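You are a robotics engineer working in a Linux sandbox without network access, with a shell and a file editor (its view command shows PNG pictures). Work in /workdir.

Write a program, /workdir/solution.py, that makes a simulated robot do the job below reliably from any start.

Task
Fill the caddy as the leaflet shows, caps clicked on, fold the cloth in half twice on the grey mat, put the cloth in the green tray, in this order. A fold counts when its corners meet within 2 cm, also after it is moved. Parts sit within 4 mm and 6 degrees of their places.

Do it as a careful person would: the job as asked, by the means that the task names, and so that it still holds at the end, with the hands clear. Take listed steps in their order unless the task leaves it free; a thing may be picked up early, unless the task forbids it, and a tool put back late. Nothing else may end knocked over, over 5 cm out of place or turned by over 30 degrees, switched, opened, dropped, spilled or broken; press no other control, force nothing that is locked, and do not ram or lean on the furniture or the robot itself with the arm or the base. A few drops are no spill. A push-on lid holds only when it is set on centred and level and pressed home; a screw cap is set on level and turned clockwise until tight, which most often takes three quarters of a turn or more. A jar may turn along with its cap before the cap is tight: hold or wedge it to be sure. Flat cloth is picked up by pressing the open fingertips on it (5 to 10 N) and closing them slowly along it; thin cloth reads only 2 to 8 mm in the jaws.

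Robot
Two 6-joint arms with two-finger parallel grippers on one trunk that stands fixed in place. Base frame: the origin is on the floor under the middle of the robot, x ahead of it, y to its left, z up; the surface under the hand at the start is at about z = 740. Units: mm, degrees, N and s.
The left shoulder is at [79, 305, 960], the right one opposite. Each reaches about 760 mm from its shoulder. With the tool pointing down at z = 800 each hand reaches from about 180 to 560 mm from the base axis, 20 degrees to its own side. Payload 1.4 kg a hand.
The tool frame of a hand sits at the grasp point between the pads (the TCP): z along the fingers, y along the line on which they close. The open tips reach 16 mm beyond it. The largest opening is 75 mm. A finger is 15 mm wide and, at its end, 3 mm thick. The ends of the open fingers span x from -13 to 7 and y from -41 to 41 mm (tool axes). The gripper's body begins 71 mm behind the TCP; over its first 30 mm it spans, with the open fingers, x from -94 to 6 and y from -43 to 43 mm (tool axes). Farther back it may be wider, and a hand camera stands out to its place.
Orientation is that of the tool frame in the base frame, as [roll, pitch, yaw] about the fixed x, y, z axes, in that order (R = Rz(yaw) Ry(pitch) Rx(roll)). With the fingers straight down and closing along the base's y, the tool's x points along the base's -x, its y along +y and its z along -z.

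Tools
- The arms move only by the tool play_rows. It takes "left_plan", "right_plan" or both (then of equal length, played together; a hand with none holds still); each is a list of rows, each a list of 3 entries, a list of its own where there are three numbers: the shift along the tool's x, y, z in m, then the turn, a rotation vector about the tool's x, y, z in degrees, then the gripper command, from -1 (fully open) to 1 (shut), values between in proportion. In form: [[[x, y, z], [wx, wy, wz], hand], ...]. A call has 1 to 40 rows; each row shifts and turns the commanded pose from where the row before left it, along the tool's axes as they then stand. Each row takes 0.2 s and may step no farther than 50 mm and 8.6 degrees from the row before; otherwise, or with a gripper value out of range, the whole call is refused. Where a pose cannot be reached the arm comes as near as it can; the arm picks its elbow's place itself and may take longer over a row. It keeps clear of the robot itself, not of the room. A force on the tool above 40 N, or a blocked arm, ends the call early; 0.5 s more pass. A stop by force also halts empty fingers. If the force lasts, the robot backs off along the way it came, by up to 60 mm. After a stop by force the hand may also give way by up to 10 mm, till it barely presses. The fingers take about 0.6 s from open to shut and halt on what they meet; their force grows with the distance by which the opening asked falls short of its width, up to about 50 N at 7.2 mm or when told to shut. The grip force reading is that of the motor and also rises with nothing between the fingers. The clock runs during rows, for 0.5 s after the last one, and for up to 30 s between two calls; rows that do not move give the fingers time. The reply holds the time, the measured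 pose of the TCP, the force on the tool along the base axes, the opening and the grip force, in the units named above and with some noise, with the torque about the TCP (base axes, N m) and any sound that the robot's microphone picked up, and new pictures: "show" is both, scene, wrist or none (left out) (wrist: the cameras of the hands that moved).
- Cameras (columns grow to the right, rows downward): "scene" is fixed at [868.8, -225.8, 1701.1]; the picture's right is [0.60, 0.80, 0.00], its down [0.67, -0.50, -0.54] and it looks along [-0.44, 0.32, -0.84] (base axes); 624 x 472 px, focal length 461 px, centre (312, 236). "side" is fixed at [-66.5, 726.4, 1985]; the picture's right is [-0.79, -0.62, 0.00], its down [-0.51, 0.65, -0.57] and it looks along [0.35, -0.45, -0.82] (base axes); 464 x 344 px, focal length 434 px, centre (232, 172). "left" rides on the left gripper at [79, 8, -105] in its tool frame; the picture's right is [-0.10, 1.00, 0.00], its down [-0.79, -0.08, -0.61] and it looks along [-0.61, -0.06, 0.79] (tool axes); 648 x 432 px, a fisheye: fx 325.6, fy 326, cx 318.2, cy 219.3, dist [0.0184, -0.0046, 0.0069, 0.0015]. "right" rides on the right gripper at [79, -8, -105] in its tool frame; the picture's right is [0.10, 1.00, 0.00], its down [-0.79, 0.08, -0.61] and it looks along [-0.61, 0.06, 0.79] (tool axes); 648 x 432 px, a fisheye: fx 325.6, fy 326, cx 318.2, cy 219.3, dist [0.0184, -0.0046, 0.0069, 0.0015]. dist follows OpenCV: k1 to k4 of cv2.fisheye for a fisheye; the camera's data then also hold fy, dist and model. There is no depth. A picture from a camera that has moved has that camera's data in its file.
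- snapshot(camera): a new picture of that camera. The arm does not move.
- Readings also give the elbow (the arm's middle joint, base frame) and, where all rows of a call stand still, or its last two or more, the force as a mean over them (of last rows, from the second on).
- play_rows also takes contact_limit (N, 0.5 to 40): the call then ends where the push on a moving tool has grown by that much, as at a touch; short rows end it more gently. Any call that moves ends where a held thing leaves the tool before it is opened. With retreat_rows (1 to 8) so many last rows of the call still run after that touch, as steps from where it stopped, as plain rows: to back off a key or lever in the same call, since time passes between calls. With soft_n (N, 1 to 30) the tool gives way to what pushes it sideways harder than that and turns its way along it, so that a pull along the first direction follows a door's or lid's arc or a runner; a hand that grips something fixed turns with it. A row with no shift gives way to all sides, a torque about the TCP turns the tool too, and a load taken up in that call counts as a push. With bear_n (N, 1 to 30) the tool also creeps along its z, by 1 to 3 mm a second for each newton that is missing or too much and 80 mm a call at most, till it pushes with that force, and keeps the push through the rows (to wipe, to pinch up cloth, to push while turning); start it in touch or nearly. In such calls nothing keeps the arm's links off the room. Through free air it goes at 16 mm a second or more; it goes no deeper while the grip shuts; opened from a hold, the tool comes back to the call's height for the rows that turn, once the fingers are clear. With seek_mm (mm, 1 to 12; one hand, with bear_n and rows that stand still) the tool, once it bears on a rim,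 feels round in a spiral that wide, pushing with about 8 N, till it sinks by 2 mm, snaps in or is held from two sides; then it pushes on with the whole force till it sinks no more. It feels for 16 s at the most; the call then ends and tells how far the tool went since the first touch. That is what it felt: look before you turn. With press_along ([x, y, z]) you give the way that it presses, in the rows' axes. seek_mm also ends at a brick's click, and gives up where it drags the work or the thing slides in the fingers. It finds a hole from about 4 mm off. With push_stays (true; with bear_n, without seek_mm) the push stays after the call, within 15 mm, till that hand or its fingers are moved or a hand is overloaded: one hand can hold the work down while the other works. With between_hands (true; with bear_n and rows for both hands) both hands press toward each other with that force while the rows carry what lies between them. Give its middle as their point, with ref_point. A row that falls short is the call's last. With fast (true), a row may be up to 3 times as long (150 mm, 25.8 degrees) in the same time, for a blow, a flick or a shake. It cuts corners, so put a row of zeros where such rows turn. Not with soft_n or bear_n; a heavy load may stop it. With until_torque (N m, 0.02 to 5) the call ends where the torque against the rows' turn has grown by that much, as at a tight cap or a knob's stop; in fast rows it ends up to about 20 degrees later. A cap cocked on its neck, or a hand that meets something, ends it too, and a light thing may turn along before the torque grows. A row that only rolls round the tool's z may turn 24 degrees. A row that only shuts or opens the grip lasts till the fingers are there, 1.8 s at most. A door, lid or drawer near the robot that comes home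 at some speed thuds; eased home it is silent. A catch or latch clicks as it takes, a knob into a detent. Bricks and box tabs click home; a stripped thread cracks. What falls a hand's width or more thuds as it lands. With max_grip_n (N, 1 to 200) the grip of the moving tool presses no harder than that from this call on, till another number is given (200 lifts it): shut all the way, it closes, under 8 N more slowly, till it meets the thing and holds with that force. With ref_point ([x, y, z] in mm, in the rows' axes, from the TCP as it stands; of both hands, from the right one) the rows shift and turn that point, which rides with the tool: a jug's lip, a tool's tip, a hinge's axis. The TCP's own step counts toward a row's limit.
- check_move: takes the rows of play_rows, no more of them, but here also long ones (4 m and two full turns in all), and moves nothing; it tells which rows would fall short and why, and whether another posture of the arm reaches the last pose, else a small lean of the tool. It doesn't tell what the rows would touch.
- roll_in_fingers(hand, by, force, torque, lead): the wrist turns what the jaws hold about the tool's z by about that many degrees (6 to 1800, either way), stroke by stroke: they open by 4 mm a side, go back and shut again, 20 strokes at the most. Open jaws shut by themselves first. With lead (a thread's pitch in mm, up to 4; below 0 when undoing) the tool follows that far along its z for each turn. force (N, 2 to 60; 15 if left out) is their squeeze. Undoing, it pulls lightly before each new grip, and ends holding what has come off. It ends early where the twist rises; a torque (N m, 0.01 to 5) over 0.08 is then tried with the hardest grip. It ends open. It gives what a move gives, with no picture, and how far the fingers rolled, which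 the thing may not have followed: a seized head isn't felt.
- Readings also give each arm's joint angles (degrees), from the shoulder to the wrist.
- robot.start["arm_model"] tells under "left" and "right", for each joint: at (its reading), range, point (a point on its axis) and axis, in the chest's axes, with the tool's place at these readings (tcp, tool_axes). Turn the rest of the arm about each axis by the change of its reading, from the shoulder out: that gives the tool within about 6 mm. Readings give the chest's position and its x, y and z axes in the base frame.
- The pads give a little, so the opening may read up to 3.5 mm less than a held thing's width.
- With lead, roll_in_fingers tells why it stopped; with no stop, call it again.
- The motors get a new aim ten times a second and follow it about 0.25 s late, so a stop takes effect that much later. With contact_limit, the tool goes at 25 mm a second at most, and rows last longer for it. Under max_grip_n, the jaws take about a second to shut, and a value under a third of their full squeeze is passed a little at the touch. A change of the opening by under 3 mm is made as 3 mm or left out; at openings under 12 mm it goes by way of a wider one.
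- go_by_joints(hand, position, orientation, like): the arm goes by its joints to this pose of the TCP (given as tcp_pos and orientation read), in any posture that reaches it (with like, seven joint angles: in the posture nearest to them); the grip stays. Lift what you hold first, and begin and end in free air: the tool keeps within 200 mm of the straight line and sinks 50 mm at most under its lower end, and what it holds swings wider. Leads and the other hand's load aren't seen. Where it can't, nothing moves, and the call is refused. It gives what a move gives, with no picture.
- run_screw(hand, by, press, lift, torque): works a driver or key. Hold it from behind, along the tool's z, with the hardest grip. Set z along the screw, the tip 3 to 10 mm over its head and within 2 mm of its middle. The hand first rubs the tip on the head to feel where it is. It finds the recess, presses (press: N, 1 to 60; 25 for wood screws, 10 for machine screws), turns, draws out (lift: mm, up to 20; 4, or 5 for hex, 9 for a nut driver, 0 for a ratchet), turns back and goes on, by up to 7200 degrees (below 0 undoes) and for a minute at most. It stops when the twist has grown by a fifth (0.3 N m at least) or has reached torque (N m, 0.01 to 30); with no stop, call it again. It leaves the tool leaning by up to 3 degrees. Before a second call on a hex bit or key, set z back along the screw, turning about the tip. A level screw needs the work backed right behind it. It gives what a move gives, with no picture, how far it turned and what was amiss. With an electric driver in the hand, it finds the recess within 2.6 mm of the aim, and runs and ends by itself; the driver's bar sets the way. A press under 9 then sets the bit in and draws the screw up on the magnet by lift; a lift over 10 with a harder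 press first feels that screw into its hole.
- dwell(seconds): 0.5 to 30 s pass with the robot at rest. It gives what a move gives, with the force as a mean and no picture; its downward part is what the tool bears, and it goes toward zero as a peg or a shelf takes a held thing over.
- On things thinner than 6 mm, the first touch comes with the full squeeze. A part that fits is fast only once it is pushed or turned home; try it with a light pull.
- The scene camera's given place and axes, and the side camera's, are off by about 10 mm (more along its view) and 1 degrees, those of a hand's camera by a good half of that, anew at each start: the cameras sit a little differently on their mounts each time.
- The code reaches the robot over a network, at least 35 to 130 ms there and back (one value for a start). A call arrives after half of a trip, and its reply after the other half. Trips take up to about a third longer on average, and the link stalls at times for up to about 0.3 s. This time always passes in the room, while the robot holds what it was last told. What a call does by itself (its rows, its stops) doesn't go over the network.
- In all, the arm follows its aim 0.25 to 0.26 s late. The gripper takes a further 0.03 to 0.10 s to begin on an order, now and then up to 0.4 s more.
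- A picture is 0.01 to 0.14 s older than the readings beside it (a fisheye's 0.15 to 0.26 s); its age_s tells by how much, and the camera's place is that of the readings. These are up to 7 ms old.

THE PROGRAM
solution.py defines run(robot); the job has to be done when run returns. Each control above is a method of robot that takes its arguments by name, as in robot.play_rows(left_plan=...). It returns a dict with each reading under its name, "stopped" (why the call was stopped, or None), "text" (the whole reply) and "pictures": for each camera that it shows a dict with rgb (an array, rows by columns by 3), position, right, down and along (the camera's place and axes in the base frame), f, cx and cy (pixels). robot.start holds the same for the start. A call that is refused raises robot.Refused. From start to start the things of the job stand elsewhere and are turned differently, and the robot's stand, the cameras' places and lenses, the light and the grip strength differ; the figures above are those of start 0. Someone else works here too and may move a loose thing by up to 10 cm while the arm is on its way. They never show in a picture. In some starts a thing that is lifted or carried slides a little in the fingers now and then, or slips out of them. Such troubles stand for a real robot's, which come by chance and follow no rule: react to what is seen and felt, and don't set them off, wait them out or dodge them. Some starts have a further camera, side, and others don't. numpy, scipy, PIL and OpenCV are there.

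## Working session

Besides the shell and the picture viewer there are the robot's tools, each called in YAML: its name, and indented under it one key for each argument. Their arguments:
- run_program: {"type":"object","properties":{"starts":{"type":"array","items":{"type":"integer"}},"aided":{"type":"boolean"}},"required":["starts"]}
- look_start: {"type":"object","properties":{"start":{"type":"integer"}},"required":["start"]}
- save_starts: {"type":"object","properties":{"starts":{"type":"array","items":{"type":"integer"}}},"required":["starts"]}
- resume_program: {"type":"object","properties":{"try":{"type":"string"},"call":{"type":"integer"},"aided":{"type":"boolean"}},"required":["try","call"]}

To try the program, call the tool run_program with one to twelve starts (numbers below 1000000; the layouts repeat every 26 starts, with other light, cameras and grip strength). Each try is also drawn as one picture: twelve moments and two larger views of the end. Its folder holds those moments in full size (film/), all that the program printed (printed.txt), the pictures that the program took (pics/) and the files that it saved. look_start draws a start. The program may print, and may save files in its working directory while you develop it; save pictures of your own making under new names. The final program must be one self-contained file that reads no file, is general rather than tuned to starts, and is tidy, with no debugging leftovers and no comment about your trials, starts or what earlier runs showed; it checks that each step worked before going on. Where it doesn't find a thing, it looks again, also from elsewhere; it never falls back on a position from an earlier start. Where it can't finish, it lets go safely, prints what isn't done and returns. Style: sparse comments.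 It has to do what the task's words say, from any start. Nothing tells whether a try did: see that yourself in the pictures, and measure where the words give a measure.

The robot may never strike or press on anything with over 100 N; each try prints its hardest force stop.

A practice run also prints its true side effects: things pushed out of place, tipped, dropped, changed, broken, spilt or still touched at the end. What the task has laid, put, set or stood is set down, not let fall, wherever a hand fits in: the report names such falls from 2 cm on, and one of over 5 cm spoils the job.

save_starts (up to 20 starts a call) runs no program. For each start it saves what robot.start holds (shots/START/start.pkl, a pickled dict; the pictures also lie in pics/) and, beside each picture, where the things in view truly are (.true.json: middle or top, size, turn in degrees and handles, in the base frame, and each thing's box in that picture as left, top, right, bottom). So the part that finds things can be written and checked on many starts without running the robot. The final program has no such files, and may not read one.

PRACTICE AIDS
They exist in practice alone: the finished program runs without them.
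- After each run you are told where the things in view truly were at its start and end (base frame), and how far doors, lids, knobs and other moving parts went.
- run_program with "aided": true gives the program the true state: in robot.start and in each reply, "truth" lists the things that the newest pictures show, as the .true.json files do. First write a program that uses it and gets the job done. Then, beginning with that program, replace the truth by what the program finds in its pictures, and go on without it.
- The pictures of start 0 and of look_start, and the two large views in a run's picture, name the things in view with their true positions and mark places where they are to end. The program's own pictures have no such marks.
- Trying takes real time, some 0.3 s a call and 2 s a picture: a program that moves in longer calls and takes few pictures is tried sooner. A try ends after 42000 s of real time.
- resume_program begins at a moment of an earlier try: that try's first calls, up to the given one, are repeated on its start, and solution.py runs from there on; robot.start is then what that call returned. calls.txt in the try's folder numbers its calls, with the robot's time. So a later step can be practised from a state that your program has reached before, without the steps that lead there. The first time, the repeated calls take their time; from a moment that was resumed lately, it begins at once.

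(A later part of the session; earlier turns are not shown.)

run_program:
  starts: [1000,1001,1002,1003,1004,1005,1006,1007,1008,1009,1010]
  aided: true

```text
start 1000: the program ran to its end; ended at 594 s after 276 calls; force stops 0; side effects: none; picture: runs/171_start1000/film.png
truly, at the start (base frame, mm): marker caddy middle [571.0, 362.0, 763.0], turned -6.0 degrees; black marker middle [423.0, 497.0, 755.0], turned -90.0 degrees; blue marker middle [423.0, 585.0, 755.0], turned -90.0 degrees; red marker middle [423.0, 455.0, 755.0], turned -90.0 degrees; green marker middle [423.0, 541.0, 755.0], turned -90.0 degrees; board eraser middle [563.0, 501.0, 755.0], turned -7.0 degrees; board spray bottle middle [325.0, 233.0, 798.0], turned 72.0 degrees; black marker cap middle [327.0, 352.0, 750.0], turned 163.0 degrees; blue marker cap middle [429.0, 307.0, 750.0], turned -158.0 degrees; red marker cap middle [325.0, 452.0, 750.0], turned -124.0 degrees; green marker cap middle [723.0, 469.0, 750.0], turned -174.0 degrees; cloth middle [534.0, 95.0, 744.0], its own corners [[363.0, 227.0, 743.0], [400.0, -76.0, 743.0], [705.0, -32.0, 743.0], [670.0, 253.0, 743.0]], 99% lying open; grey mat top [534.0, 95.0, 742.0], turned -90.0 degrees; tray top [695.0, -223.0, 744.0], turned -107.0 degrees
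truly, at the end (base frame, mm): marker caddy middle [571.0, 362.0, 763.0], turned -6.0 degrees; black marker middle [423.0, 497.0, 755.0], turned -90.0 degrees; blue marker middle [423.0, 585.0, 755.0], turned -90.0 degrees; red marker middle [423.0, 455.0, 755.0], turned -90.0 degrees; green marker middle [423.0, 541.0, 755.0], turned -90.0 degrees; board eraser middle [563.0, 501.0, 755.0], turned -7.0 degrees; board spray bottle middle [628.0, 337.0, 804.0], turned 20.0 degrees; black marker cap middle [327.0, 352.0, 750.0], turned 163.0 degrees; blue marker cap middle [429.0, 307.0, 750.0], turned -158.0 degrees; red marker cap middle [325.0, 452.0, 750.0], turned -124.0 degrees; green marker cap middle [723.0, 469.0, 750.0], turned -174.0 degrees; cloth middle [674.0, -239.0, 750.0], its own corners [[725.0, -327.0, 747.0], [724.0, -325.0, 746.0], [721.0, -328.0, 745.0], [724.0, -326.0, 749.0]], 26% lying open; grey mat top [534.0, 95.0, 742.0], turned -90.0 degrees; tray top [672.0, -227.0, 744.0], turned -107.0 degrees
calls 276 real 881

start 1001: the program ran to its end; ended at 649 s after 320 calls; force stops 0; side effects: none; picture: runs/171_start1001/film.png
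truly, at the start (base frame, mm): marker caddy middle [539.0, 350.0, 763.0], turned -90.0 degrees; black marker middle [373.0, 447.0, 755.0], turned -90.0 degrees; blue marker middle [373.0, 535.0, 755.0], turned -90.0 degrees; red marker middle [373.0, 405.0, 755.0], turned -90.0 degrees; green marker middle [373.0, 491.0, 755.0], turned -90.0 degrees; board eraser middle [590.0, 506.0, 755.0], turned 178.0 degrees; board spray bottle middle [324.0, 269.0, 798.0], turned -22.0 degrees; black marker cap middle [297.0, 352.0, 750.0], turned -135.0 degrees; blue marker cap middle [408.0, 255.0, 750.0], turned 131.0 degrees; red marker cap middle [680.0, 458.0, 750.0], turned -103.0 degrees; green marker cap middle [641.0, 355.0, 750.0], turned -53.0 degrees; cloth middle [471.0, 13.0, 744.0], its own corners [[302.0, 149.0, 743.0], [333.0, -155.0, 743.0], [639.0, -118.0, 743.0], [610.0, 169.0, 743.0]], 99% lying open; grey mat top [484.0, 45.0, 742.0], turned -90.0 degrees; tray top [588.0, -255.0, 744.0], turned -91.0 degrees
truly, at the end (base frame, mm): marker caddy middle [539.0, 350.0, 763.0], turned -90.0 degrees; black marker middle [373.0, 447.0, 755.0], turned -90.0 degrees; blue marker middle [373.0, 535.0, 755.0], turned -90.0 degrees; red marker middle [373.0, 405.0, 755.0], turned -90.0 degrees; green marker middle [373.0, 491.0, 755.0], turned -90.0 degrees; board eraser middle [590.0, 506.0, 755.0], turned 178.0 degrees; board spray bottle middle [518.0, 290.0, 804.0], turned -90.0 degrees; black marker cap middle [297.0, 352.0, 750.0], turned -135.0 degrees; blue marker cap middle [408.0, 255.0, 750.0], turned 131.0 degrees; red marker cap middle [680.0, 458.0, 750.0], turned -103.0 degrees; green marker cap middle [641.0, 355.0, 750.0], turned -53.0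 degrees; cloth middle [597.0, -277.0, 749.0], its own corners [[666.0, -349.0, 748.0], [670.0, -351.0, 746.0], [665.0, -353.0, 745.0], [670.0, -346.0, 748.0]], 27% lying open; grey mat top [484.0, 45.0, 742.0], turned -90.0 degrees; tray top [583.0, -261.0, 744.0], turned -93.0 degrees
calls 320 real 959

start 1002: the program ran to its end; ended at 581 s after 277 calls; force stops 0; side effects: none; picture: runs/171_start1002/film.png
truly, at the start (base frame, mm): marker caddy middle [522.0, 297.0, 763.0], turned -86.0 degrees; black marker middle [373.0, 347.0, 755.0], turned -90.0 degrees; blue marker middle [373.0, 435.0, 755.0], turned -90.0 degrees; red marker middle [373.0, 305.0, 755.0], turned -90.0 degrees; green marker middle [373.0, 391.0, 755.0], turned -90.0 degrees; board eraser middle [652.0, 215.0, 755.0], turned -85.0 degrees; board spray bottle middle [535.0, 440.0, 798.0], turned 80.0 degrees; black marker cap middle [367.0, 246.0, 750.0], turned -37.0 degrees; blue marker cap middle [290.0, 194.0, 750.0], turned 41.0 degrees; red marker cap middle [377.0, 160.0, 750.0], turned 153.0 degrees; green marker cap middle [428.0, 218.0, 750.0], turned -153.0 degrees; cloth middle [520.0, -78.0, 744.0], its own corners [[362.0, 70.0, 743.0], [370.0, -235.0, 743.0], [678.0, -221.0, 743.0], [671.0, 67.0, 743.0]], 99% lying open; grey mat top [484.0, -55.0, 742.0], turned -90.0 degrees; tray top [715.0, -398.0, 744.0], turned -92.0 degrees
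truly, at the end (base frame, mm): marker caddy middle [522.0, 297.0, 763.0], turned -86.0 degrees; black marker middle [373.0, 347.0, 755.0], turned -90.0 degrees; blue marker middle [373.0, 435.0, 755.0], turned -90.0 degrees; red marker middle [373.0, 305.0, 755.0], turned -90.0 degrees; green marker middle [373.0, 391.0, 755.0], turned -90.0 degrees; board eraser middle [652.0, 215.0, 755.0], turned -85.0 degrees; board spray bottle middle [535.0, 440.0, 798.0], turned 80.0 degrees; black marker cap middle [367.0, 246.0, 750.0], turned -37.0 degrees; blue marker cap middle [290.0, 194.0, 750.0], turned 41.0 degrees; red marker cap middle [377.0, 160.0, 750.0], turned 153.0 degrees; green marker cap middle [428.0, 218.0, 750.0], turned -153.0 degrees; cloth middle [694.0, -410.0, 748.0], its own corners [[762.0, -485.0, 748.0], [765.0, -486.0, 746.0], [766.0, -483.0, 745.0], [760.0, -487.0, 750.0]], 26% lying open; grey mat top [484.0, -55.0, 742.0], turned -90.0 degrees; tray top [689.0, -396.0, 744.0], turned -92.0 degrees
calls 277 real 869

start 1003: the program ran to its end; ended at 606 s after 283 calls; force stops 0; side effects: none; picture: runs/171_start1003/film.png
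truly, at the start (base frame, mm): marker caddy middle [584.0, 212.0, 764.0], turned 44.0 degrees; black marker middle [373.0, 347.0, 755.0], turned -90.0 degrees; blue marker middle [373.0, 435.0, 755.0], turned -90.0 degrees; red marker middle [373.0, 305.0, 755.0], turned -90.0 degrees; green marker middle [373.0, 391.0, 755.0], turned -90.0 degrees; board eraser middle [639.0, 396.0, 755.0], turned -171.0 degrees; board spray bottle middle [513.0, 364.0, 798.0], turned -111.0 degrees; black marker cap middle [440.0, 250.0, 750.0], turned 77.0 degrees; blue marker cap middle [390.0, 174.0, 750.0], turned -156.0 degrees; red marker cap middle [291.0, 245.0, 750.0], turned 103.0 degrees; green marker cap middle [272.0, 350.0, 750.0], turned 65.0 degrees; cloth middle [450.0, -87.0, 744.0], its own corners [[284.0, 52.0, 743.0], [309.0, -252.0, 743.0], [616.0, -221.0, 743.0], [592.0, 67.0, 743.0]], 99% lying open; grey mat top [484.0, -55.0, 742.0], turned -90.0 degrees; tray top [641.0, -386.0, 744.0], turned -89.0 degrees
truly, at the end (base frame, mm): marker caddy middle [626.0, 124.0, 765.0], turned 17.0 degrees; black marker middle [373.0, 347.0, 755.0], turned -90.0 degrees; blue marker middle [373.0, 435.0, 755.0], turned -90.0 degrees; red marker middle [373.0, 305.0, 755.0], turned -90.0 degrees; green marker middle [373.0, 391.0, 755.0], turned -90.0 degrees; board eraser middle [639.0, 396.0, 755.0], turned -171.0 degrees; board spray bottle middle [513.0, 364.0, 798.0], turned -111.0 degrees; black marker cap middle [440.0, 250.0, 750.0], turned 77.0 degrees; blue marker cap middle [390.0, 174.0, 750.0], turned -156.0 degrees; red marker cap middle [291.0, 245.0, 750.0], turned 103.0 degrees; green marker cap middle [272.0, 350.0, 750.0], turned 65.0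 degrees; cloth middle [641.0, -398.0, 748.0], its own corners [[713.0, -469.0, 754.0], [713.0, -470.0, 753.0], [711.0, -470.0, 745.0], [714.0, -468.0, 757.0]], 25% lying open; grey mat top [484.0, -55.0, 742.0], turned -90.0 degrees; tray top [632.0, -387.0, 744.0], turned -90.0 degrees
calls 283 real 957

start 1004: the program ran to its end; ended at 549 s after 272 calls; force stops 0; side effects: none; picture: runs/171_start1004/film.png
truly, at the start (base frame, mm): marker caddy middle [461.0, 209.0, 763.0], turned -90.0 degrees; black marker middle [323.0, 297.0, 755.0], turned -90.0 degrees; blue marker middle [323.0, 385.0, 755.0], turned -90.0 degrees; red marker middle [323.0, 255.0, 755.0], turned -90.0 degrees; green marker middle [323.0, 341.0, 755.0], turned -90.0 degrees; board eraser middle [592.0, 278.0, 755.0], turned 123.0 degrees; board spray bottle middle [276.0, 198.0, 798.0], turned 2.0 degrees; black marker cap middle [455.0, 365.0, 750.0], turned 0.0 degrees; blue marker cap middle [239.0, 141.0, 750.0], turned 23.0 degrees; red marker cap middle [629.0, 163.0, 750.0], turned -41.0 degrees; green marker cap middle [311.0, 132.0, 750.0], turned -89.0 degrees; cloth middle [464.0, -108.0, 744.0], its own corners [[281.0, 8.0, 743.0], [346.0, -291.0, 743.0], [646.0, -219.0, 741.0], [585.0, 63.0, 743.0]], 99% lying open; grey mat top [434.0, -105.0, 742.0], turned -90.0 degrees; tray top [643.0, -401.0, 744.0], turned -77.0 degrees
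truly, at the end (base frame, mm): marker caddy middle [461.0, 209.0, 763.0], turned -90.0 degrees; black marker middle [323.0, 297.0, 755.0], turned -90.0 degrees; blue marker middle [323.0, 385.0, 755.0], turned -90.0 degrees; red marker middle [323.0, 255.0, 755.0], turned -90.0 degrees; green marker middle [323.0, 341.0, 755.0], turned -90.0 degrees; board eraser middle [592.0, 278.0, 755.0], turned 123.0 degrees; board spray bottle middle [276.0, 198.0, 798.0], turned 2.0 degrees; black marker cap middle [455.0, 365.0, 750.0], turned 0.0 degrees; blue marker cap middle [239.0, 141.0, 750.0], turned 23.0 degrees; red marker cap middle [629.0, 163.0, 750.0], turned -41.0 degrees; green marker cap middle [311.0, 132.0, 750.0], turned -89.0 degrees; cloth middle [644.0, -424.0, 748.0], its own corners [[726.0, -485.0, 749.0], [728.0, -486.0, 747.0], [723.0, -482.0, 745.0], [725.0, -482.0, 758.0]], 26% lying open; grey mat top [434.0, -105.0, 742.0], turned -90.0 degrees; tray top [630.0, -417.0, 744.0], turned -80.0 degrees
calls 272 real 906

start 1005: the program ran to its end; ended at 525 s after 252 calls; force stops 0; side effects: none; picture: runs/171_start1005/film.png
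truly, at the start (base frame, mm): marker caddy middle [545.0, 237.0, 763.0], turned -96.0 degrees; black marker middle [373.0, 347.0, 755.0], turned -90.0 degrees; blue marker middle [373.0, 435.0, 755.0], turned -90.0 degrees; red marker middle [373.0, 305.0, 755.0], turned -90.0 degrees; green marker middle [373.0, 391.0, 755.0], turned -90.0 degrees; board eraser middle [605.0, 419.0, 755.0], turned 142.0 degrees; board spray bottle middle [338.0, 228.0, 798.0], turned -17.0 degrees; black marker cap middle [270.0, 293.0, 750.0], turned 165.0 degrees; blue marker cap middle [417.0, 198.0, 750.0], turned 142.0 degrees; red marker cap middle [645.0, 216.0, 750.0], turned 117.0 degrees; green marker cap middle [354.0, 155.0, 751.0], turned 98.0 degrees; cloth middle [521.0, -68.0, 744.0], its own corners [[337.0, 46.0, 743.0], [405.0, -252.0, 743.0], [704.0, -178.0, 741.0], [640.0, 104.0, 743.0]], 99% lying open; grey mat top [484.0, -55.0, 742.0], turned -90.0 degrees; tray top [549.0, -382.0, 744.0], turned -86.0 degrees
truly, at the end (base frame, mm): marker caddy middle [545.0, 237.0, 763.0], turned -96.0 degrees; black marker middle [373.0, 347.0, 755.0], turned -90.0 degrees; blue marker middle [373.0, 435.0, 755.0], turned -90.0 degrees; red marker middle [373.0, 305.0, 755.0], turned -90.0 degrees; green marker middle [373.0, 391.0, 755.0], turned -90.0 degrees; board eraser middle [605.0, 419.0, 755.0], turned 142.0 degrees; board spray bottle middle [338.0, 228.0, 798.0], turned -17.0 degrees; black marker cap middle [270.0, 293.0, 750.0], turned 165.0 degrees; blue marker cap middle [417.0, 198.0, 750.0], turned 142.0 degrees; red marker cap middle [645.0, 216.0, 750.0], turned 117.0 degrees; green marker cap middle [354.0, 155.0, 751.0], turned 98.0 degrees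; cloth middle [558.0, -392.0, 749.0], its own corners [[637.0, -456.0, 759.0], [633.0, -457.0, 752.0], [631.0, -457.0, 746.0], [633.0, -454.0, 762.0]], 26% lying open; grey mat top [484.0, -55.0, 742.0], turned -90.0 degrees; tray top [549.0, -382.0, 744.0], turned -86.0 degrees
calls 252 real 868

start 1006: the program ran to its end; ended at 763 s after 363 calls; force stops 0; side effects: none; picture: runs/171_start1006/film.png
truly, at the start (base frame, mm): marker caddy middle [691.0, 256.0, 763.0], turned 2.0 degrees; black marker middle [473.0, 397.0, 755.0], turned -90.0 degrees; blue marker middle [473.0, 485.0, 755.0], turned -90.0 degrees; red marker middle [473.0, 355.0, 755.0], turned -90.0 degrees; green marker middle [473.0, 441.0, 755.0], turned -90.0 degrees; board eraser middle [718.0, 420.0, 755.0], turned 51.0 degrees; board spray bottle middle [516.0, 222.0, 798.0], turned 91.0 degrees; black marker cap middle [392.0, 222.0, 750.0], turned -145.0 degrees; blue marker cap middle [440.0, 222.0, 750.0], turned -79.0 degrees; red marker cap middle [358.0, 466.0, 750.0], turned -42.0 degrees; green marker cap middle [533.0, 302.0, 750.0], turned -52.0 degrees; cloth middle [584.0, -5.0, 744.0], its own corners [[413.0, 127.0, 743.0], [450.0, -176.0, 743.0], [755.0, -132.0, 743.0], [720.0, 153.0, 743.0]], 99% lying open; grey mat top [584.0, -5.0, 742.0], turned -90.0 degrees; tray top [759.0, -339.0, 744.0], turned -96.0 degrees
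truly, at the end (base frame, mm): marker caddy middle [691.0, 256.0, 763.0], turned 2.0 degrees; black marker middle [473.0, 397.0, 755.0], turned -90.0 degrees; blue marker middle [473.0, 485.0, 755.0], turned -90.0 degrees; red marker middle [473.0, 355.0, 755.0], turned -90.0 degrees; green marker middle [473.0, 441.0, 755.0], turned -90.0 degrees; board eraser middle [718.0, 420.0, 755.0], turned 51.0 degrees; board spray bottle middle [752.0, 237.0, 804.0], turned 146.0 degrees; black marker cap middle [392.0, 222.0, 750.0], turned -145.0 degrees; blue marker cap middle [440.0, 222.0, 750.0], turned -79.0 degrees; red marker cap middle [358.0, 466.0, 750.0], turned -42.0 degrees; green marker cap middle [533.0, 302.0, 750.0], turned -52.0 degrees; cloth middle [736.0, -352.0, 747.0], its own corners [[796.0, -435.0, 751.0], [797.0, -438.0, 749.0], [800.0, -428.0, 745.0], [801.0, -426.0, 754.0]], 27% lying open; grey mat top [584.0, -5.0, 742.0], turned -90.0 degrees; tray top [736.0, -342.0, 744.0], turned -96.0 degrees
calls 363 real 1042

start 1007: the program ran to its end; ended at 670 s after 331 calls; force stops 0; side effects: none; picture: runs/171_start1007/film.png
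truly, at the start (base frame, mm): marker caddy middle [594.0, 340.0, 763.0], turned 20.0 degrees; black marker middle [373.0, 397.0, 755.0], turned -90.0 degrees; blue marker middle [373.0, 485.0, 755.0], turned -90.0 degrees; red marker middle [373.0, 355.0, 755.0], turned -90.0 degrees; green marker middle [373.0, 441.0, 755.0], turned -90.0 degrees; board eraser middle [714.0, 474.0, 755.0], turned -168.0 degrees; board spray bottle middle [455.0, 248.0, 798.0], turned 80.0 degrees; black marker cap middle [329.0, 261.0, 750.0], turned -118.0 degrees; blue marker cap middle [257.0, 318.0, 750.0], turned -71.0 degrees; red marker cap middle [521.0, 462.0, 750.0], turned 68.0 degrees; green marker cap middle [276.0, 413.0, 750.0], turned -89.0 degrees; cloth middle [507.0, -25.0, 744.0], its own corners [[322.0, 87.0, 743.0], [393.0, -210.0, 743.0], [691.0, -132.0, 741.0], [624.0, 148.0, 743.0]], 99% lying open; grey mat top [484.0, -5.0, 742.0], turned -90.0 degrees; tray top [647.0, -322.0, 744.0], turned -82.0 degrees
truly, at the end (base frame, mm): marker caddy middle [594.0, 340.0, 763.0], turned 20.0 degrees; black marker middle [373.0, 397.0, 755.0], turned -90.0 degrees; blue marker middle [373.0, 485.0, 755.0], turned -90.0 degrees; red marker middle [373.0, 355.0, 755.0], turned -90.0 degrees; green marker middle [373.0, 441.0, 755.0], turned -90.0 degrees; board eraser middle [714.0, 474.0, 755.0], turned -168.0 degrees; board spray bottle middle [657.0, 342.0, 804.0], turned 97.0 degrees; black marker cap middle [329.0, 261.0, 750.0], turned -118.0 degrees; blue marker cap middle [257.0, 318.0, 750.0], turned -71.0 degrees; red marker cap middle [521.0, 462.0, 750.0], turned 68.0 degrees; green marker cap middle [276.0, 413.0, 750.0], turned -89.0 degrees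; cloth middle [635.0, -349.0, 752.0], its own corners [[715.0, -404.0, 751.0], [715.0, -405.0, 749.0], [722.0, -407.0, 747.0], [718.0, -403.0, 752.0]], 25% lying open; grey mat top [484.0, -5.0, 742.0], turned -90.0 degrees; tray top [628.0, -332.0, 744.0], turned -84.0 degrees
calls 331 real 993

start 1008: the program ran to its end; ended at 619 s after 313 calls; force stops 0; side effects: none; picture: runs/171_start1008/film.png
truly, at the start (base frame, mm): marker caddy middle [478.0, 255.0, 763.0], turned -85.0 degrees; black marker middle [323.0, 347.0, 755.0], turned -90.0 degrees; blue marker middle [323.0, 435.0, 755.0], turned -90.0 degrees; red marker middle [323.0, 305.0, 755.0], turned -90.0 degrees; green marker middle [323.0, 391.0, 755.0], turned -90.0 degrees; board eraser middle [468.0, 405.0, 755.0], turned 8.0 degrees; board spray bottle middle [364.0, 215.0, 798.0], turned -176.0 degrees; black marker cap middle [289.0, 151.0, 750.0], turned 169.0 degrees; blue marker cap middle [383.0, 150.0, 750.0], turned 16.0 degrees; red marker cap middle [564.0, 329.0, 750.0], turned -90.0 degrees; green marker cap middle [579.0, 263.0, 750.0], turned -129.0 degrees; cloth middle [396.0, -65.0, 744.0], its own corners [[214.0, 51.0, 741.0], [278.0, -247.0, 743.0], [578.0, -176.0, 743.0], [517.0, 106.0, 743.0]], 99% lying open; grey mat top [434.0, -55.0, 742.0], turned -90.0 degrees; tray top [592.0, -380.0, 744.0], turned -102.0 degrees
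truly, at the end (base frame, mm): marker caddy middle [478.0, 255.0, 763.0], turned -85.0 degrees; black marker middle [323.0, 347.0, 755.0], turned -90.0 degrees; blue marker middle [323.0, 435.0, 755.0], turned -90.0 degrees; red marker middle [323.0, 305.0, 755.0], turned -90.0 degrees; green marker middle [323.0, 391.0, 755.0], turned -90.0 degrees; board eraser middle [468.0, 405.0, 755.0], turned 8.0 degrees; board spray bottle middle [465.0, 194.0, 804.0], turned 75.0 degrees; black marker cap middle [289.0, 151.0, 750.0], turned 169.0 degrees; blue marker cap middle [383.0, 150.0, 750.0], turned 16.0 degrees; red marker cap middle [564.0, 329.0, 750.0], turned -90.0 degrees; green marker cap middle [579.0, 263.0, 750.0], turned -129.0 degrees; cloth middle [598.0, -391.0, 750.0], its own corners [[652.0, -486.0, 752.0], [652.0, -469.0, 747.0], [653.0, -467.0, 745.0], [659.0, -473.0, 752.0]], 27% lying open; grey mat top [434.0, -55.0, 742.0], turned -90.0 degrees; tray top [592.0, -380.0, 744.0], turned -102.0 degrees
calls 313 real 942

start 1009: the program ran to its end; ended at 571 s after 272 calls; force stops 0; side effects: none; picture: runs/171_start1009/film.png
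truly, at the start (base frame, mm): marker caddy middle [605.0, 261.0, 763.0], turned -141.0 degrees; black marker middle [373.0, 347.0, 755.0], turned -90.0 degrees; blue marker middle [373.0, 435.0, 755.0], turned -90.0 degrees; red marker middle [373.0, 305.0, 755.0], turned -90.0 degrees; green marker middle [373.0, 391.0, 755.0], turned -90.0 degrees; board eraser middle [635.0, 418.0, 755.0], turned -29.0 degrees; board spray bottle middle [365.0, 224.0, 798.0], turned 97.0 degrees; black marker cap middle [474.0, 282.0, 750.0], turned 130.0 degrees; blue marker cap middle [299.0, 168.0, 750.0], turned -164.0 degrees; red marker cap middle [459.0, 169.0, 750.0], turned 7.0 degrees; green marker cap middle [377.0, 165.0, 750.0], turned 116.0 degrees; cloth middle [524.0, -80.0, 744.0], its own corners [[355.0, 56.0, 743.0], [386.0, -248.0, 743.0], [692.0, -211.0, 741.0], [663.0, 76.0, 743.0]], 99% lying open; grey mat top [484.0, -55.0, 742.0], turned -90.0 degrees; tray top [708.0, -372.0, 744.0], turned -86.0 degrees
truly, at the end (base frame, mm): marker caddy middle [605.0, 261.0, 763.0], turned -141.0 degrees; black marker middle [373.0, 347.0, 755.0], turned -90.0 degrees; blue marker middle [373.0, 435.0, 755.0], turned -90.0 degrees; red marker middle [373.0, 305.0, 755.0], turned -90.0 degrees; green marker middle [373.0, 391.0, 755.0], turned -90.0 degrees; board eraser middle [635.0, 418.0, 755.0], turned -29.0 degrees; board spray bottle middle [365.0, 224.0, 798.0], turned 97.0 degrees; black marker cap middle [474.0, 282.0, 750.0], turned 130.0 degrees; blue marker cap middle [299.0, 168.0, 750.0], turned -164.0 degrees; red marker cap middle [459.0, 169.0, 750.0], turned 7.0 degrees; green marker cap middle [377.0, 165.0, 750.0], turned 116.0 degrees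; cloth middle [699.0, -394.0, 749.0], its own corners [[781.0, -458.0, 764.0], [767.0, -461.0, 757.0], [775.0, -450.0, 754.0], [780.0, -452.0, 766.0]], 27% lying open; grey mat top [484.0, -55.0, 742.0], turned -90.0 degrees; tray top [687.0, -375.0, 744.0], turned -87.0 degrees
calls 272 real 924

start 1010: the program ran to its end; ended at 620 s after 303 calls; force stops 0; side effects: none; picture: runs/171_start1010/film.png
truly, at the start (base frame, mm): marker caddy middle [589.0, 200.0, 763.0], turned -90.0 degrees; black marker middle [423.0, 297.0, 755.0], turned -90.0 degrees; blue marker middle [423.0, 385.0, 755.0], turned -90.0 degrees; red marker middle [423.0, 255.0, 755.0], turned -90.0 degrees; green marker middle [423.0, 341.0, 755.0], turned -90.0 degrees; board eraser middle [595.0, 369.0, 755.0], turned -155.0 degrees; board spray bottle middle [480.0, 180.0, 798.0], turned -35.0 degrees; black marker cap middle [350.0, 95.0, 750.0], turned 29.0 degrees; blue marker cap middle [322.0, 309.0, 750.0], turned 0.0 degrees; red marker cap middle [674.0, 239.0, 750.0], turned 13.0 degrees; green marker cap middle [475.0, 123.0, 750.0], turned -176.0 degrees; cloth middle [582.0, -85.0, 744.0], its own corners [[408.0, 44.0, 743.0], [451.0, -259.0, 743.0], [755.0, -209.0, 741.0], [715.0, 77.0, 743.0]], 99% lying open; grey mat top [534.0, -105.0, 742.0], turned -90.0 degrees; tray top [609.0, -443.0, 744.0], turned -91.0 degrees
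truly, at the end (base frame, mm): marker caddy middle [589.0, 200.0, 763.0], turned -90.0 degrees; black marker middle [423.0, 297.0, 755.0], turned -90.0 degrees; blue marker middle [423.0, 385.0, 755.0], turned -90.0 degrees; red marker middle [423.0, 255.0, 755.0], turned -90.0 degrees; green marker middle [423.0, 341.0, 755.0], turned -90.0 degrees; board eraser middle [595.0, 369.0, 755.0], turned -155.0 degrees; board spray bottle middle [480.0, 180.0, 798.0], turned -35.0 degrees; black marker cap middle [350.0, 95.0, 750.0], turned 29.0 degrees; blue marker cap middle [322.0, 309.0, 750.0], turned 0.0 degrees; red marker cap middle [674.0, 239.0, 750.0], turned 13.0 degrees; green marker cap middle [475.0, 123.0, 750.0], turned -176.0 degrees; cloth middle [605.0, -466.0, 749.0], its own corners [[676.0, -547.0, 754.0], [660.0, -530.0, 745.0], [676.0, -517.0, 745.0], [670.0, -531.0, 755.0]], 27% lying open; grey mat top [534.0, -105.0, 742.0], turned -90.0 degrees; tray top [596.0, -445.0, 744.0], turned -93.0 degrees
calls 303 real 980
```

```bash
cd /workdir && ./uv.sh 171 FOLD_AGAIN gripped freed patted STOW; grep -a -H "height" runs/171_start*/out.txt | cut -c10-80
```

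```text
1000: F1 -7,-6|-5,4 F2 0,4,6|-8,13,5|-3,1,7 S16/16 gripped -1,0,2|-9,-1,2|-1,0,4 S9/9 freed 1,4,4|-2,2,2|0,1,5 S5/3 STOW 1,4,2|-1,4,1|-1,4,4 S5/4
1001: F1 -10,-11|-12,1 F2 -8,-8,5|-5,2,6|-6,0,7 S12/11 gripped -8,0,3|-4,0,2|-6,1,5 S9/8 freed -2,4,8|2,8,5|-3,7,7 S11/8 patted -2,4,3|2,5,1|-2,8,3 S9/9 STOW -2,4,3|2,5,1|-2,8,3 S9/9
1002: F1 -6,-7|-9,3 F2 -2,-9,6|-4,-3,5|-4,1,6 S11/11 gripped -6,-1,3|-5,-1,2|-1,0,4 S7/6 freed -4,1,4|-2,-2,4|0,1,9 S9/4 STOW -1,-5,3|2,-2,1|0,-7,5 S9/7
1003: F1 -7,-7|-10,4 F2 -1,1,5|-2,-2,4|-1,3,9 S10/5 gripped 0,0,1|-1,1,1|-1,1,3 S3/1 freed 1,2,12|1,1,11|0,3,15 S15/3 STOW 1,2,9|1,1,8|1,4,12 S13/4
1004: F1 1,-3|-7,8 F2 -1,1,6|3,0,6|-6,2,16 S17/9 gripped 2,-1,3|5,-1,1|1,0,4 S5/5 freed 4,-5,13|4,-3,9|1,-1,23 S23/6 patted 5,-2,4|7,-1,2|2,-1,13 S13/7 STOW 4,0,4|6,1,2|1,1,13 S13/6
1005: F1 -10,-10|-5,4 F2 4,7,3|1,-1,3|-4,2,9 S11/9 gripped 2,1,14|1,1,1|-4,0,14 S15/6 freed 4,5,13|1,1,6|-1,4,16 S16/6 STOW 4,5,13|1,1,6|-1,4,16 S16/6
1006: F1 -6,-10|-11,-1 F2 -1,-3,6|4,-8,6|-4,2,11 S13/12 gripped -3,0,18|0,0,2|-7,0,18 S19/7 freed -1,-5,13|3,-13,1|-6,-1,10 S17/14 patted 2,-9,6|4,-11,2|-1,4,5 S16/16 STOW 4,-7,6|6,-8,4|-1,2,9 S14/13
1007: F1 -8,-10|-15,-2 F2 -6,-4,4|-8,-9,4|-4,2,9 S13/12 gripped -7,0,2|-10,1,1|-4,0,3 S10/10 freed -7,-8,6|-8,-7,3|-4,-4,7 S13/11 STOW -6,-4,4|-6,-4,2|-6,-1,5 S9/8
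1008: F1 -6,-8|-7,5 F2 6,-4,4|-4,6,2|-5,-1,9 S14/14 gripped 12,-1,9|-2,1,4|1,1,10 S15/14 freed 11,-6,14|0,-1,2|4,0,15 S19/13 patted 16,-11,7|1,-2,2|8,1,7 S20/19 STOW 16,-11,7|1,-2,2|8,1,7 S20/19
1009: F1 -11,-6|-8,1 F2 1,3,3|2,-9,3|-4,3,7 S14/14 gripped 3,-1,6|1,-1,-4|-4,0,10 S15/7 freed 6,-3,11|0,-6,-6|-2,1,12 S19/8 patted 24,-13,5|-1,-26,0|18,-5,6 S29/28 STOW 10,0,10|4,-13,3|5,2,12 S18/16
1010: F1 -2,-12|-10,-2 F2 8,-11,4|2,-4,4|-3,-4,6 S15/14 gripped 6,0,14|3,0,2|-6,0,12 S15/11 freed 7,-10,13|1,-8,-2|-1,0,13 S17/12 patted 27,-14,8|1,-19,0|18,-5,6 S31/30 STOW 25,-18,9|1,-21,0|8,-13,10 S31/30
start1000/out.txt:    height 9 lag 2 [1. 3. 5. 6.]
start1001/out.txt:    height 16 lag 30 [ 7. 12. 15. 14.]
start1001/out.txt:    height 5 lag 8 [1. 2. 4. 4.]
start1002/out.txt:    height 12 lag 3 [ 1.  5.  5. 10.]
start1003/out.txt:    height 16 lag 3 [ 1. 12. 13. 16.]
start1004/out.txt:    height 22 lag 5 [ 1. 10. 14. 24.]
start1004/out.txt:    height 11 lag 5 [ 1.  3.  5. 14.]
start1005/out.txt:    height 15 lag 5 [ 2.  8. 15. 18.]
start1006/out.txt:    height 18 lag 9 [12. 13. 25. 22.]
start1006/out.txt:    height 6 lag 14 [1. 3. 7. 6.]
start1007/out.txt:    height 18 lag 4 [11. 14. 17. 18.]
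start1008/out.txt:    height 21 lag 13 [ 8. 10. 22. 23.]
start1008/out.txt:    height 9 lag 17 [1. 3. 8. 8.]
start1009/out.txt:    height 23 lag 13 [11.  5. 22. 23.]
start1009/out.txt:    height 8 lag 11 [1. 1. 6. 7.]
start1010/out.txt:    height 24 lag 7 [11.  9. 24. 24.]
start1010/out.txt:    height 9 lag 13 [1. 1. 9. 7.]
```

```bash
cd /workdir && cat > t142.py <<'E'
import sys,glob,re,numpy as np
rows=[]
for r in sys.argv[1:]:
  for d in sorted(glob.glob(f'runs/{r}_start*')):
    try: L=[re.sub(r' +',' ',l).strip() for l in open(d+'/out.txt',errors='ignore')]
    except: continue
    S={};H=[]
    for l in L:
        w=l.split(' ')[0];m=re.search(r'SPREAD (\d+) xy (\d+) top (\S+)',l)
        if m and w in('gripped','freed','patted','STOW'): S[w]=(int(m[1]),int(m[2]))
        if w=='height':H.append(l[7:])
    if 'freed' in S and 'STOW' in S and H: rows.append((float(H[0].split()[0]),d[5:].replace('_start','.'),H[0],S))
for h,d,H,S in sorted(rows):
    if h>=15 or 'patted' in S or S['STOW'][0]>=18: print(d,re.sub(r'[. ]+',' ',H),*['%s%d/%d'%(k[0],*v) for k,v in S.items() if k!='gripped'])
print(len(rows))
E
python3 t142.py 155 156 157 158 159 160 161 162 163 164 165 166 171
```

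```text
166.84 10 [10 13 12 12 ] f54/54 S54/54
164.1025 11 [12 2 13 13 ] f24/22 S24/24
163.54 14 [13 7 1 17 ] f33/32 S38/38
163.59 14 [ 1 6 16 8 ] f19/16 S18/18
163.67 14 [ 1 14 17 15 ] f18/11 S19/12
157.22 15 [ 1 1 14 12 ] f77/76 S77/76
157.40 15 [ 1 10 19 11 ] f18/12 S14/9
158.54 15 [ 8 8 15 16 ] f9/6 S9/6
163.53 15 [ 1 2 6 31 ] f38/23 S30/23
171.1005 15 lag 5 [ 2 8 15 18 ] f16/6 S16/6
163.55 16 [ 1 3 18 15 ] f108/106 S109/106
163.57 16 [ 1 14 9 24 ] f24/13 S23/13
164.51 16 [ 1 8 19 12 ] f22/13 S20/16
171.1001 16 lag 30 [ 7 12 15 14 ] f11/8 p9/9 S9/9
171.1003 16 lag 3 [ 1 12 13 16 ] f15/3 S13/4
156.18 17 [ 8 12 15 16 ] f10/7 S9/6
158.60 17 [ 1 11 15 15 ] f14/4 p12/6 S12/6
163.58 17 [ 5 16 18 20 ] f16/5 S16/5
156.13 18 [23 2 14 19 ] f289/289 p283/282 S286/284
157.44 18 [11 24 15 30 ] f24/14 p21/17 S18/16
164.49 18 [ 1 21 1 15 ] f36/30 p30/29 S34/32
171.1006 18 lag 9 [12 13 25 22 ] f17/14 p16/16 S14/13
171.1007 18 lag 4 [11 14 17 18 ] f13/11 S9/8
157.12 19 [ 9 14 20 20 ] f13/7 p9/8 S7/6
158.56 19 [ 9 16 19 18 ] f12/7 p7/7 S8/8
165.27 19 [ 1 1 21 20 ] f34/28 p40/33 S27/25
165.49 19 [10 23 14 16 ] f17/16 p18/18 S15/13
166.85 19 [ 8 12 17 28 ] f28/20 p27/21 S25/20
166.87 19 [10 10 18 20 ] f17/17 p17/17 S17/16
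158.52 20 [10 13 15 25 ] f16/7 p9/8 S9/8
164.64 20 [10 17 20 20 ] f11/4 p7/5 S9/6
164.69 20 [11 18 12 28 ] f20/19 p20/19 S20/19
165.76 20 [12 13 16 29 ] f27/22 p27/22 S33/24
156.12 21 [ 1 18 24 20 ] f23/8 p14/8 S12/7
156.4 21 [ 9 18 21 17 ] f14/11 p15/14 S16/15
171.1008 21 lag 13 [ 8 10 22 23 ] f19/13 p20/19 S20/19
158.57 22 [12 15 2 21 ] f20/9 p23/23 S22/22
171.1004 22 lag 5 [ 1 10 14 24 ] f23/6 p13/7 S13/6
163.61 23 [ 1 2 26 25 ] f32/21 p38/36 S38/36
164.76 23 [10 1 11 9 ] f17/14 p21/21 S23/23
165.44 23 [10 16 17 28 ] f19/5 p17/5 S16/7
171.1009 23 lag 13 [11 5 22 23 ] f19/8 p29/28 S18/16
171.1010 24 lag 7 [11 9 24 24 ] f17/12 p31/30 S31/30
163.52 25 [ 9 16 21 22 ] f13/5 p11/9 S11/9
156.44 27 [ 3 9 32 39 ] f47/46 p39/35 S40/35
164.59 27 [ 1 23 24 34 ] f35/18 p21/21 S21/21
165.48 29 [12 21 28 30 ] f18/6 p20/19 S20/18
156.22 34 [ 6 8 34 25 ] f35/21 p33/32 S33/32
76
```

```bash
cd /workdir && for r in 157 158 163 164 165 166 171; do ./uv.sh $r FOLD_AGAIN gripped freed | sed "s/^/$r./" ; done > tmp/uv_all.txt; python3 - <<'E'
import re
n=0
for l in open('/workdir/tmp/uv_all.txt'):
    m=re.search(r'freed \S+ S(\d+)/(\d+)',l)
    if m:
        n+=1
        if int(m[1])>=19: print(re.sub(r' F1 \S+','',l.strip()).replace('gripped','g').replace('freed','f')[:230])
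print(n)
E
```

```text
157.22: hu8 F2 8,-4,0|-6,9,1|4,-6,3 S20/20 g 8,1,11|-5,-1,1|2,-1,13 S16/13 f 73,23,13|64,16,0|71,16,11 S77/76
157.44: hu8 F2 3,-17,3|-6,7,6|-8,-1,11 S26/25 g -4,0,2|-17,1,15|-13,0,24 S27/17 f 1,2,4|-12,6,13|-11,9,19 S24/14
158.57: F2 1,21,3|-4,-1,3|-2,2,6 S22/22 g -2,1,0|-6,1,5|-2,1,10 S10/6 f -1,4,-10|-5,-4,3|2,1,9 S20/9
158.70: F2 2,-4,2|-1,5,1|-9,-4,5 S13/12 g -3,0,3|-1,0,2|-16,0,14 S21/16 f 1,2,3|2,-1,1|-13,14,12 S24/21
163.53: F2 8,-12,0|-5,1,2|-4,-1,18 S24/18 g -1,0,3|-11,8,2|-25,10,32 S42/27 f -1,12,5|-7,14,1|-17,16,30 S38/23
163.54: F2 5,-36,5|-5,18,1|-1,0,9 S55/55 g 11,1,-3|-17,17,-3|-9,1,3 S32/32 f 11,-8,-12|-14,11,-6|-6,13,4 S33/32
163.55: F2 12,-2,0|-2,9,3|-7,3,6 S21/20 g 16,-1,8|-2,1,1|-10,0,19 S28/26 f 106,6,17|3,-3,2|81,8,14 S108/106
163.57: F2 5,-8,0|-6,8,4|-3,3,9 S20/19 g 5,-1,0|-4,0,4|-1,1,15 S16/9 f 13,1,8|1,2,13|4,6,23 S24/13
163.59: F2 5,-5,0|-5,9,2|0,4,6 S17/17 g 6,-1,6|-8,1,1|-2,1,2 S16/15 f 9,2,15|-6,7,5|1,10,7 S19/16
163.61: F2 0,-3,5|5,-9,6|-6,1,7 S15/15 g -3,0,22|-1,-1,1|-18,1,26 S32/18 f -4,-1,25|-4,-5,1|-19,9,24 S32/21
164.49: F2 4,-16,1|-3,8,9|-4,1,10 S27/26 g 5,-1,0|-18,15,19|-12,-4,7 S33/27 f 8,0,0|-9,23,20|0,10,14 S36/30
164.51: F2 8,-5,0|-4,2,2|-3,0,9 S15/13 g 8,0,11|-3,1,1|-4,1,18 S19/13 f 11,-6,18|-1,0,7|1,2,11 S22/13
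164.59: F2 1,-8,1|-5,13,7|-4,1,9 S24/23 g 1,1,9|-16,1,15|-10,0,25 S27/16 f 1,0,23|-16,4,22|-10,6,33 S35/18
164.69: F2 -4,-5,4|-7,10,6|-7,4,12 S15/15 g -8,1,1|-16,3,8|-8,0,15 S18/16 f -4,3,1|-16,11,7|-8,7,17 S20/19
164.1025: F2 -6,0,2|-13,-13,2|-6,1,3 S19/19 g -5,-1,2|-12,-11,1|-6,-1,5 S16/16 f -4,0,1|-12,-19,-10|-4,1,1 S24/22
165.27: F2 1,-5,3|4,14,0|-9,5,8 S20/20 g -1,1,18|1,1,0|-21,-2,22 S31/21 f -3,10,20|-3,4,0|-18,21,19 S34/28
165.44: F2 1,-4,5|-1,5,4|-7,6,17 S19/13 g -2,1,3|-1,1,2|-1,1,7 S7/2 f -1,2,7|-1,1,6|-5,-1,18 S19/5
165.76: F2 4,-8,6|7,-7,5|-18,-6,15 S27/25 g 6,-2,9|5,-2,0|-26,-2,19 S36/33 f 6,-8,4|6,-12,1|-14,-16,17 S27/22
166.84: F2 -11,0,5|-4,-7,7|-7,4,7 S12/12 g -13,-1,3|-4,1,1|-12,2,3 S13/13 f -53,-9,2|-1,-7,3|-52,-4,2 S54/54
166.85: F2 -1,2,4|-4,-4,4|-5,6,15 S17/11 g 0,0,6|-6,0,1|-22,2,21 S30/22 f 1,1,9|-4,0,4|-16,13,20 S28/20
171.1004: F2 -1,1,6|3,0,6|-6,2,16 S17/9 g 2,-1,3|5,-1,1|1,0,4 S5/5 f 4,-5,13|4,-3,9|1,-1,23 S23/6
171.1008: F2 6,-4,4|-4,6,2|-5,-1,9 S14/14 g 12,-1,9|-2,1,4|1,1,10 S15/14 f 11,-6,14|0,-1,2|4,0,15 S19/13
171.1009: F2 1,3,3|2,-9,3|-4,3,7 S14/14 g 3,-1,6|1,-1,-4|-4,0,10 S15/7 f 6,-3,11|0,-6,-6|-2,1,12 S19/8
68
```

```bash
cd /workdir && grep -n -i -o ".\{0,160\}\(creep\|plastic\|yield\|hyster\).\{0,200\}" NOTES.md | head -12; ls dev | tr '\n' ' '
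```

```text
ax.py cd1.py cd2.py cdbg.py cgo.py cl.py cl1.py cl10.py cl11.py cl12.py cl13.py cl14.py cl2.py cl3.py cl4.py cl5.py cl6.py cl7.py cl8.py cl9.py cm.py ctl1.py dbg.py f2.py fallback134.txt fl.py full.py go.py le.py ls.py np.py old10_cloth.txt old11_cloth.txt old12_cloth.txt old12_pinch.txt old13_c_arm.txt old13_f_things.txt old13_i_plan.txt old13_j_hands.txt old13_k_caddy.txt old13_l_pinch.txt old13_m_cloth.txt old14_f_things.txt old14_g_motion.txt old14_i_plan.txt old14_j_hands.txt old14_l_pinch.txt old14_m_cloth.txt old15_g_motion.txt old15_l_pinch.txt old15_m_cloth.txt old16_l_pinch.txt old16_m_cloth.txt old17_l_pinch.txt old17_m_cloth.txt old18_l_pinch.txt old18_m_cloth.txt old19_l_pinch.txt old19_m_cloth.txt old20_a_kin.txt old20_b_shapes.txt old20_c_arm.txt old20_d_view.txt old20_e_calib.txt old20_f_things.txt old20_g_motion.txt old20_h_survey.txt old20_i_plan.txt old20_j_hands.txt old20_k_caddy.txt old20_l_pinch.txt old20_m_cloth.txt old20_n_run.txt old21_d_view.txt old21_f_things.txt old21_i_plan.txt old21_j_hands.txt old21_k_caddy.txt old21_l_pinch.txt old21_m_cloth.txt old22_h_survey.txt old22_j_hands.txt old22_k_caddy.txt old22_l_pinch.txt old22_m_cloth.txt old2_l_pinch.txt old2_m_cloth.txt old3_l_pinch.txt old3_m_cloth.txt old4_l_pinch.txt old4_m_cloth.txt old5_l.txt old5_m.txt old6_cloth.txt old6_pinch.txt old7_cloth.txt old7_pinch.txt old8_cloth.txt old8_pinch.txt old9_cloth.txt old_m_cloth.txt ph.py probe.py pw.py rec.py sc.py sl.py sl2.py sm.py sp.py st1.py st2.py st3.py st4.py surv.py survey1.py tw.py wk.py 
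```

```bash
cd /workdir && ls runs/171_start1010/ | tr '\n' ' '; cat t139.py | head -40; cat cv.sh
```

```text
calls.txt ck_142_fold-once_294.7.pkl ck_185_fold-again_374.1.pkl ck_303_stow_619.9.pkl film film.png log.pkl out.txt pics printed.txt s_142_fold_once.png s_185_fold_again.png s_303_stow.png solution.py states.pkl text.txt v_089_end-left.jpg v_099_end-right.jpg v_110_far-left.jpg v_111_far-right.jpg v_113_far-left.jpg v_114_far-right.jpg v_116_far-left.jpg v_117_far-right.jpg v_137_above.jpg v_140_above.jpg v_145_end-right.jpg v_152_raised.jpg v_162_up-right.jpg v_166_above.jpg v_183_above.jpg v_201_stack.jpg v_216_lifted.jpg v_226_aslant.jpg v_247_aslant.jpg v_250_above.jpg v_263_above.jpg v_278_above.jpg v_289_above.jpg from off import *
ims=[]
for run in sys.argv[1:]:
    run=run.replace('.','_start');b=bench(run,'fold-again');fs=sorted(glob.glob(f'runs/{run}/v_*'));k=[i for i,f in enumerate(fs) if 'aslant' in f][0]
    j=[i for i,f in enumerate(fs) if 'stack' in f][0];n=lambda f:int(f.split('v_')[1].split('_')[0])
    T={t['name']:t for _,_,_,r in load(f'runs/{run}/log.pkl')[:20] for t in r.get('truth') or []}
    looks=[s[0] for s in load(f'runs/{run}/states.pkl')];a=n(fs[k])
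    for call in (n(fs[j-1]),a,looks[looks.index(a)+1]):
        v=replay(run,b,call);c=to_world(b.mat,T).carry(np.array(b.true_cloth['own_corners'],float)).mean(0)
        u=v.pixels(c);im=cv2.getRectSubPix(v.rgb[...,::-1].copy(),(130,130),tuple(map(float,u)));im=cv2.resize(im,(260,260),interpolation=cv2.INTER_CUBIC)
        im=np.uint8(np.clip((im-30.)*1.9,0,255));cv2.putText(im,run.replace('_start','.')+' %d'%call,(2,12),0,.45,(0,255,255));ims.append(im)
cv2.imwrite('tmp/a.png',np.vstack([np.hstack(ims[i:i+6]) for i in range(0,len(ims),6)]))
#!/bin/bash
# cv.sh cols globs... : montage of scene crops (round the cloth) and wrist pictures
python3 - "$@" <<'PY'
import glob,cv2,sys,numpy as np
from mont import mont
F=[f for g in sys.argv[2:] for f in sorted(glob.glob('runs/'+g),key=lambda f:(f.split('/')[1],f.split('/')[-1][2:]))];ims=[]
for f in F:
    im=cv2.imread(f)
    if '/s_' in f:
        b,g,r=np.moveaxis(im.astype(float),-1,0);n,_,st,c=cv2.connectedComponentsWithStats(np.uint8((b>1.5*r)&(b>1.1*g)&(b>40)));k=1+st[1:,4].argmax() if n>1 else 0;w=int(max(st[k,2],st[k,3],90)*.7)
        x,y=int(st[k,0]+st[k,2]/2),int(st[k,1]+st[k,3]/2);im=cv2.resize(cv2.copyMakeBorder(im,w,w,w,w,0)[y:y+2*w,x:x+2*w],(300,300),interpolation=cv2.INTER_CUBIC)
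    else: im=cv2.resize(im[0:400,124:524],(300,300))
    ims.append(np.uint8(255*(im/255.)**.8))
mont(ims,int(sys.argv[1]),'tmp/a.png',1,[f[5:8]+'.'+f.split('/')[1].split('start')[1]+f.split('/')[-1][1:-4] for f in F])
PY
```

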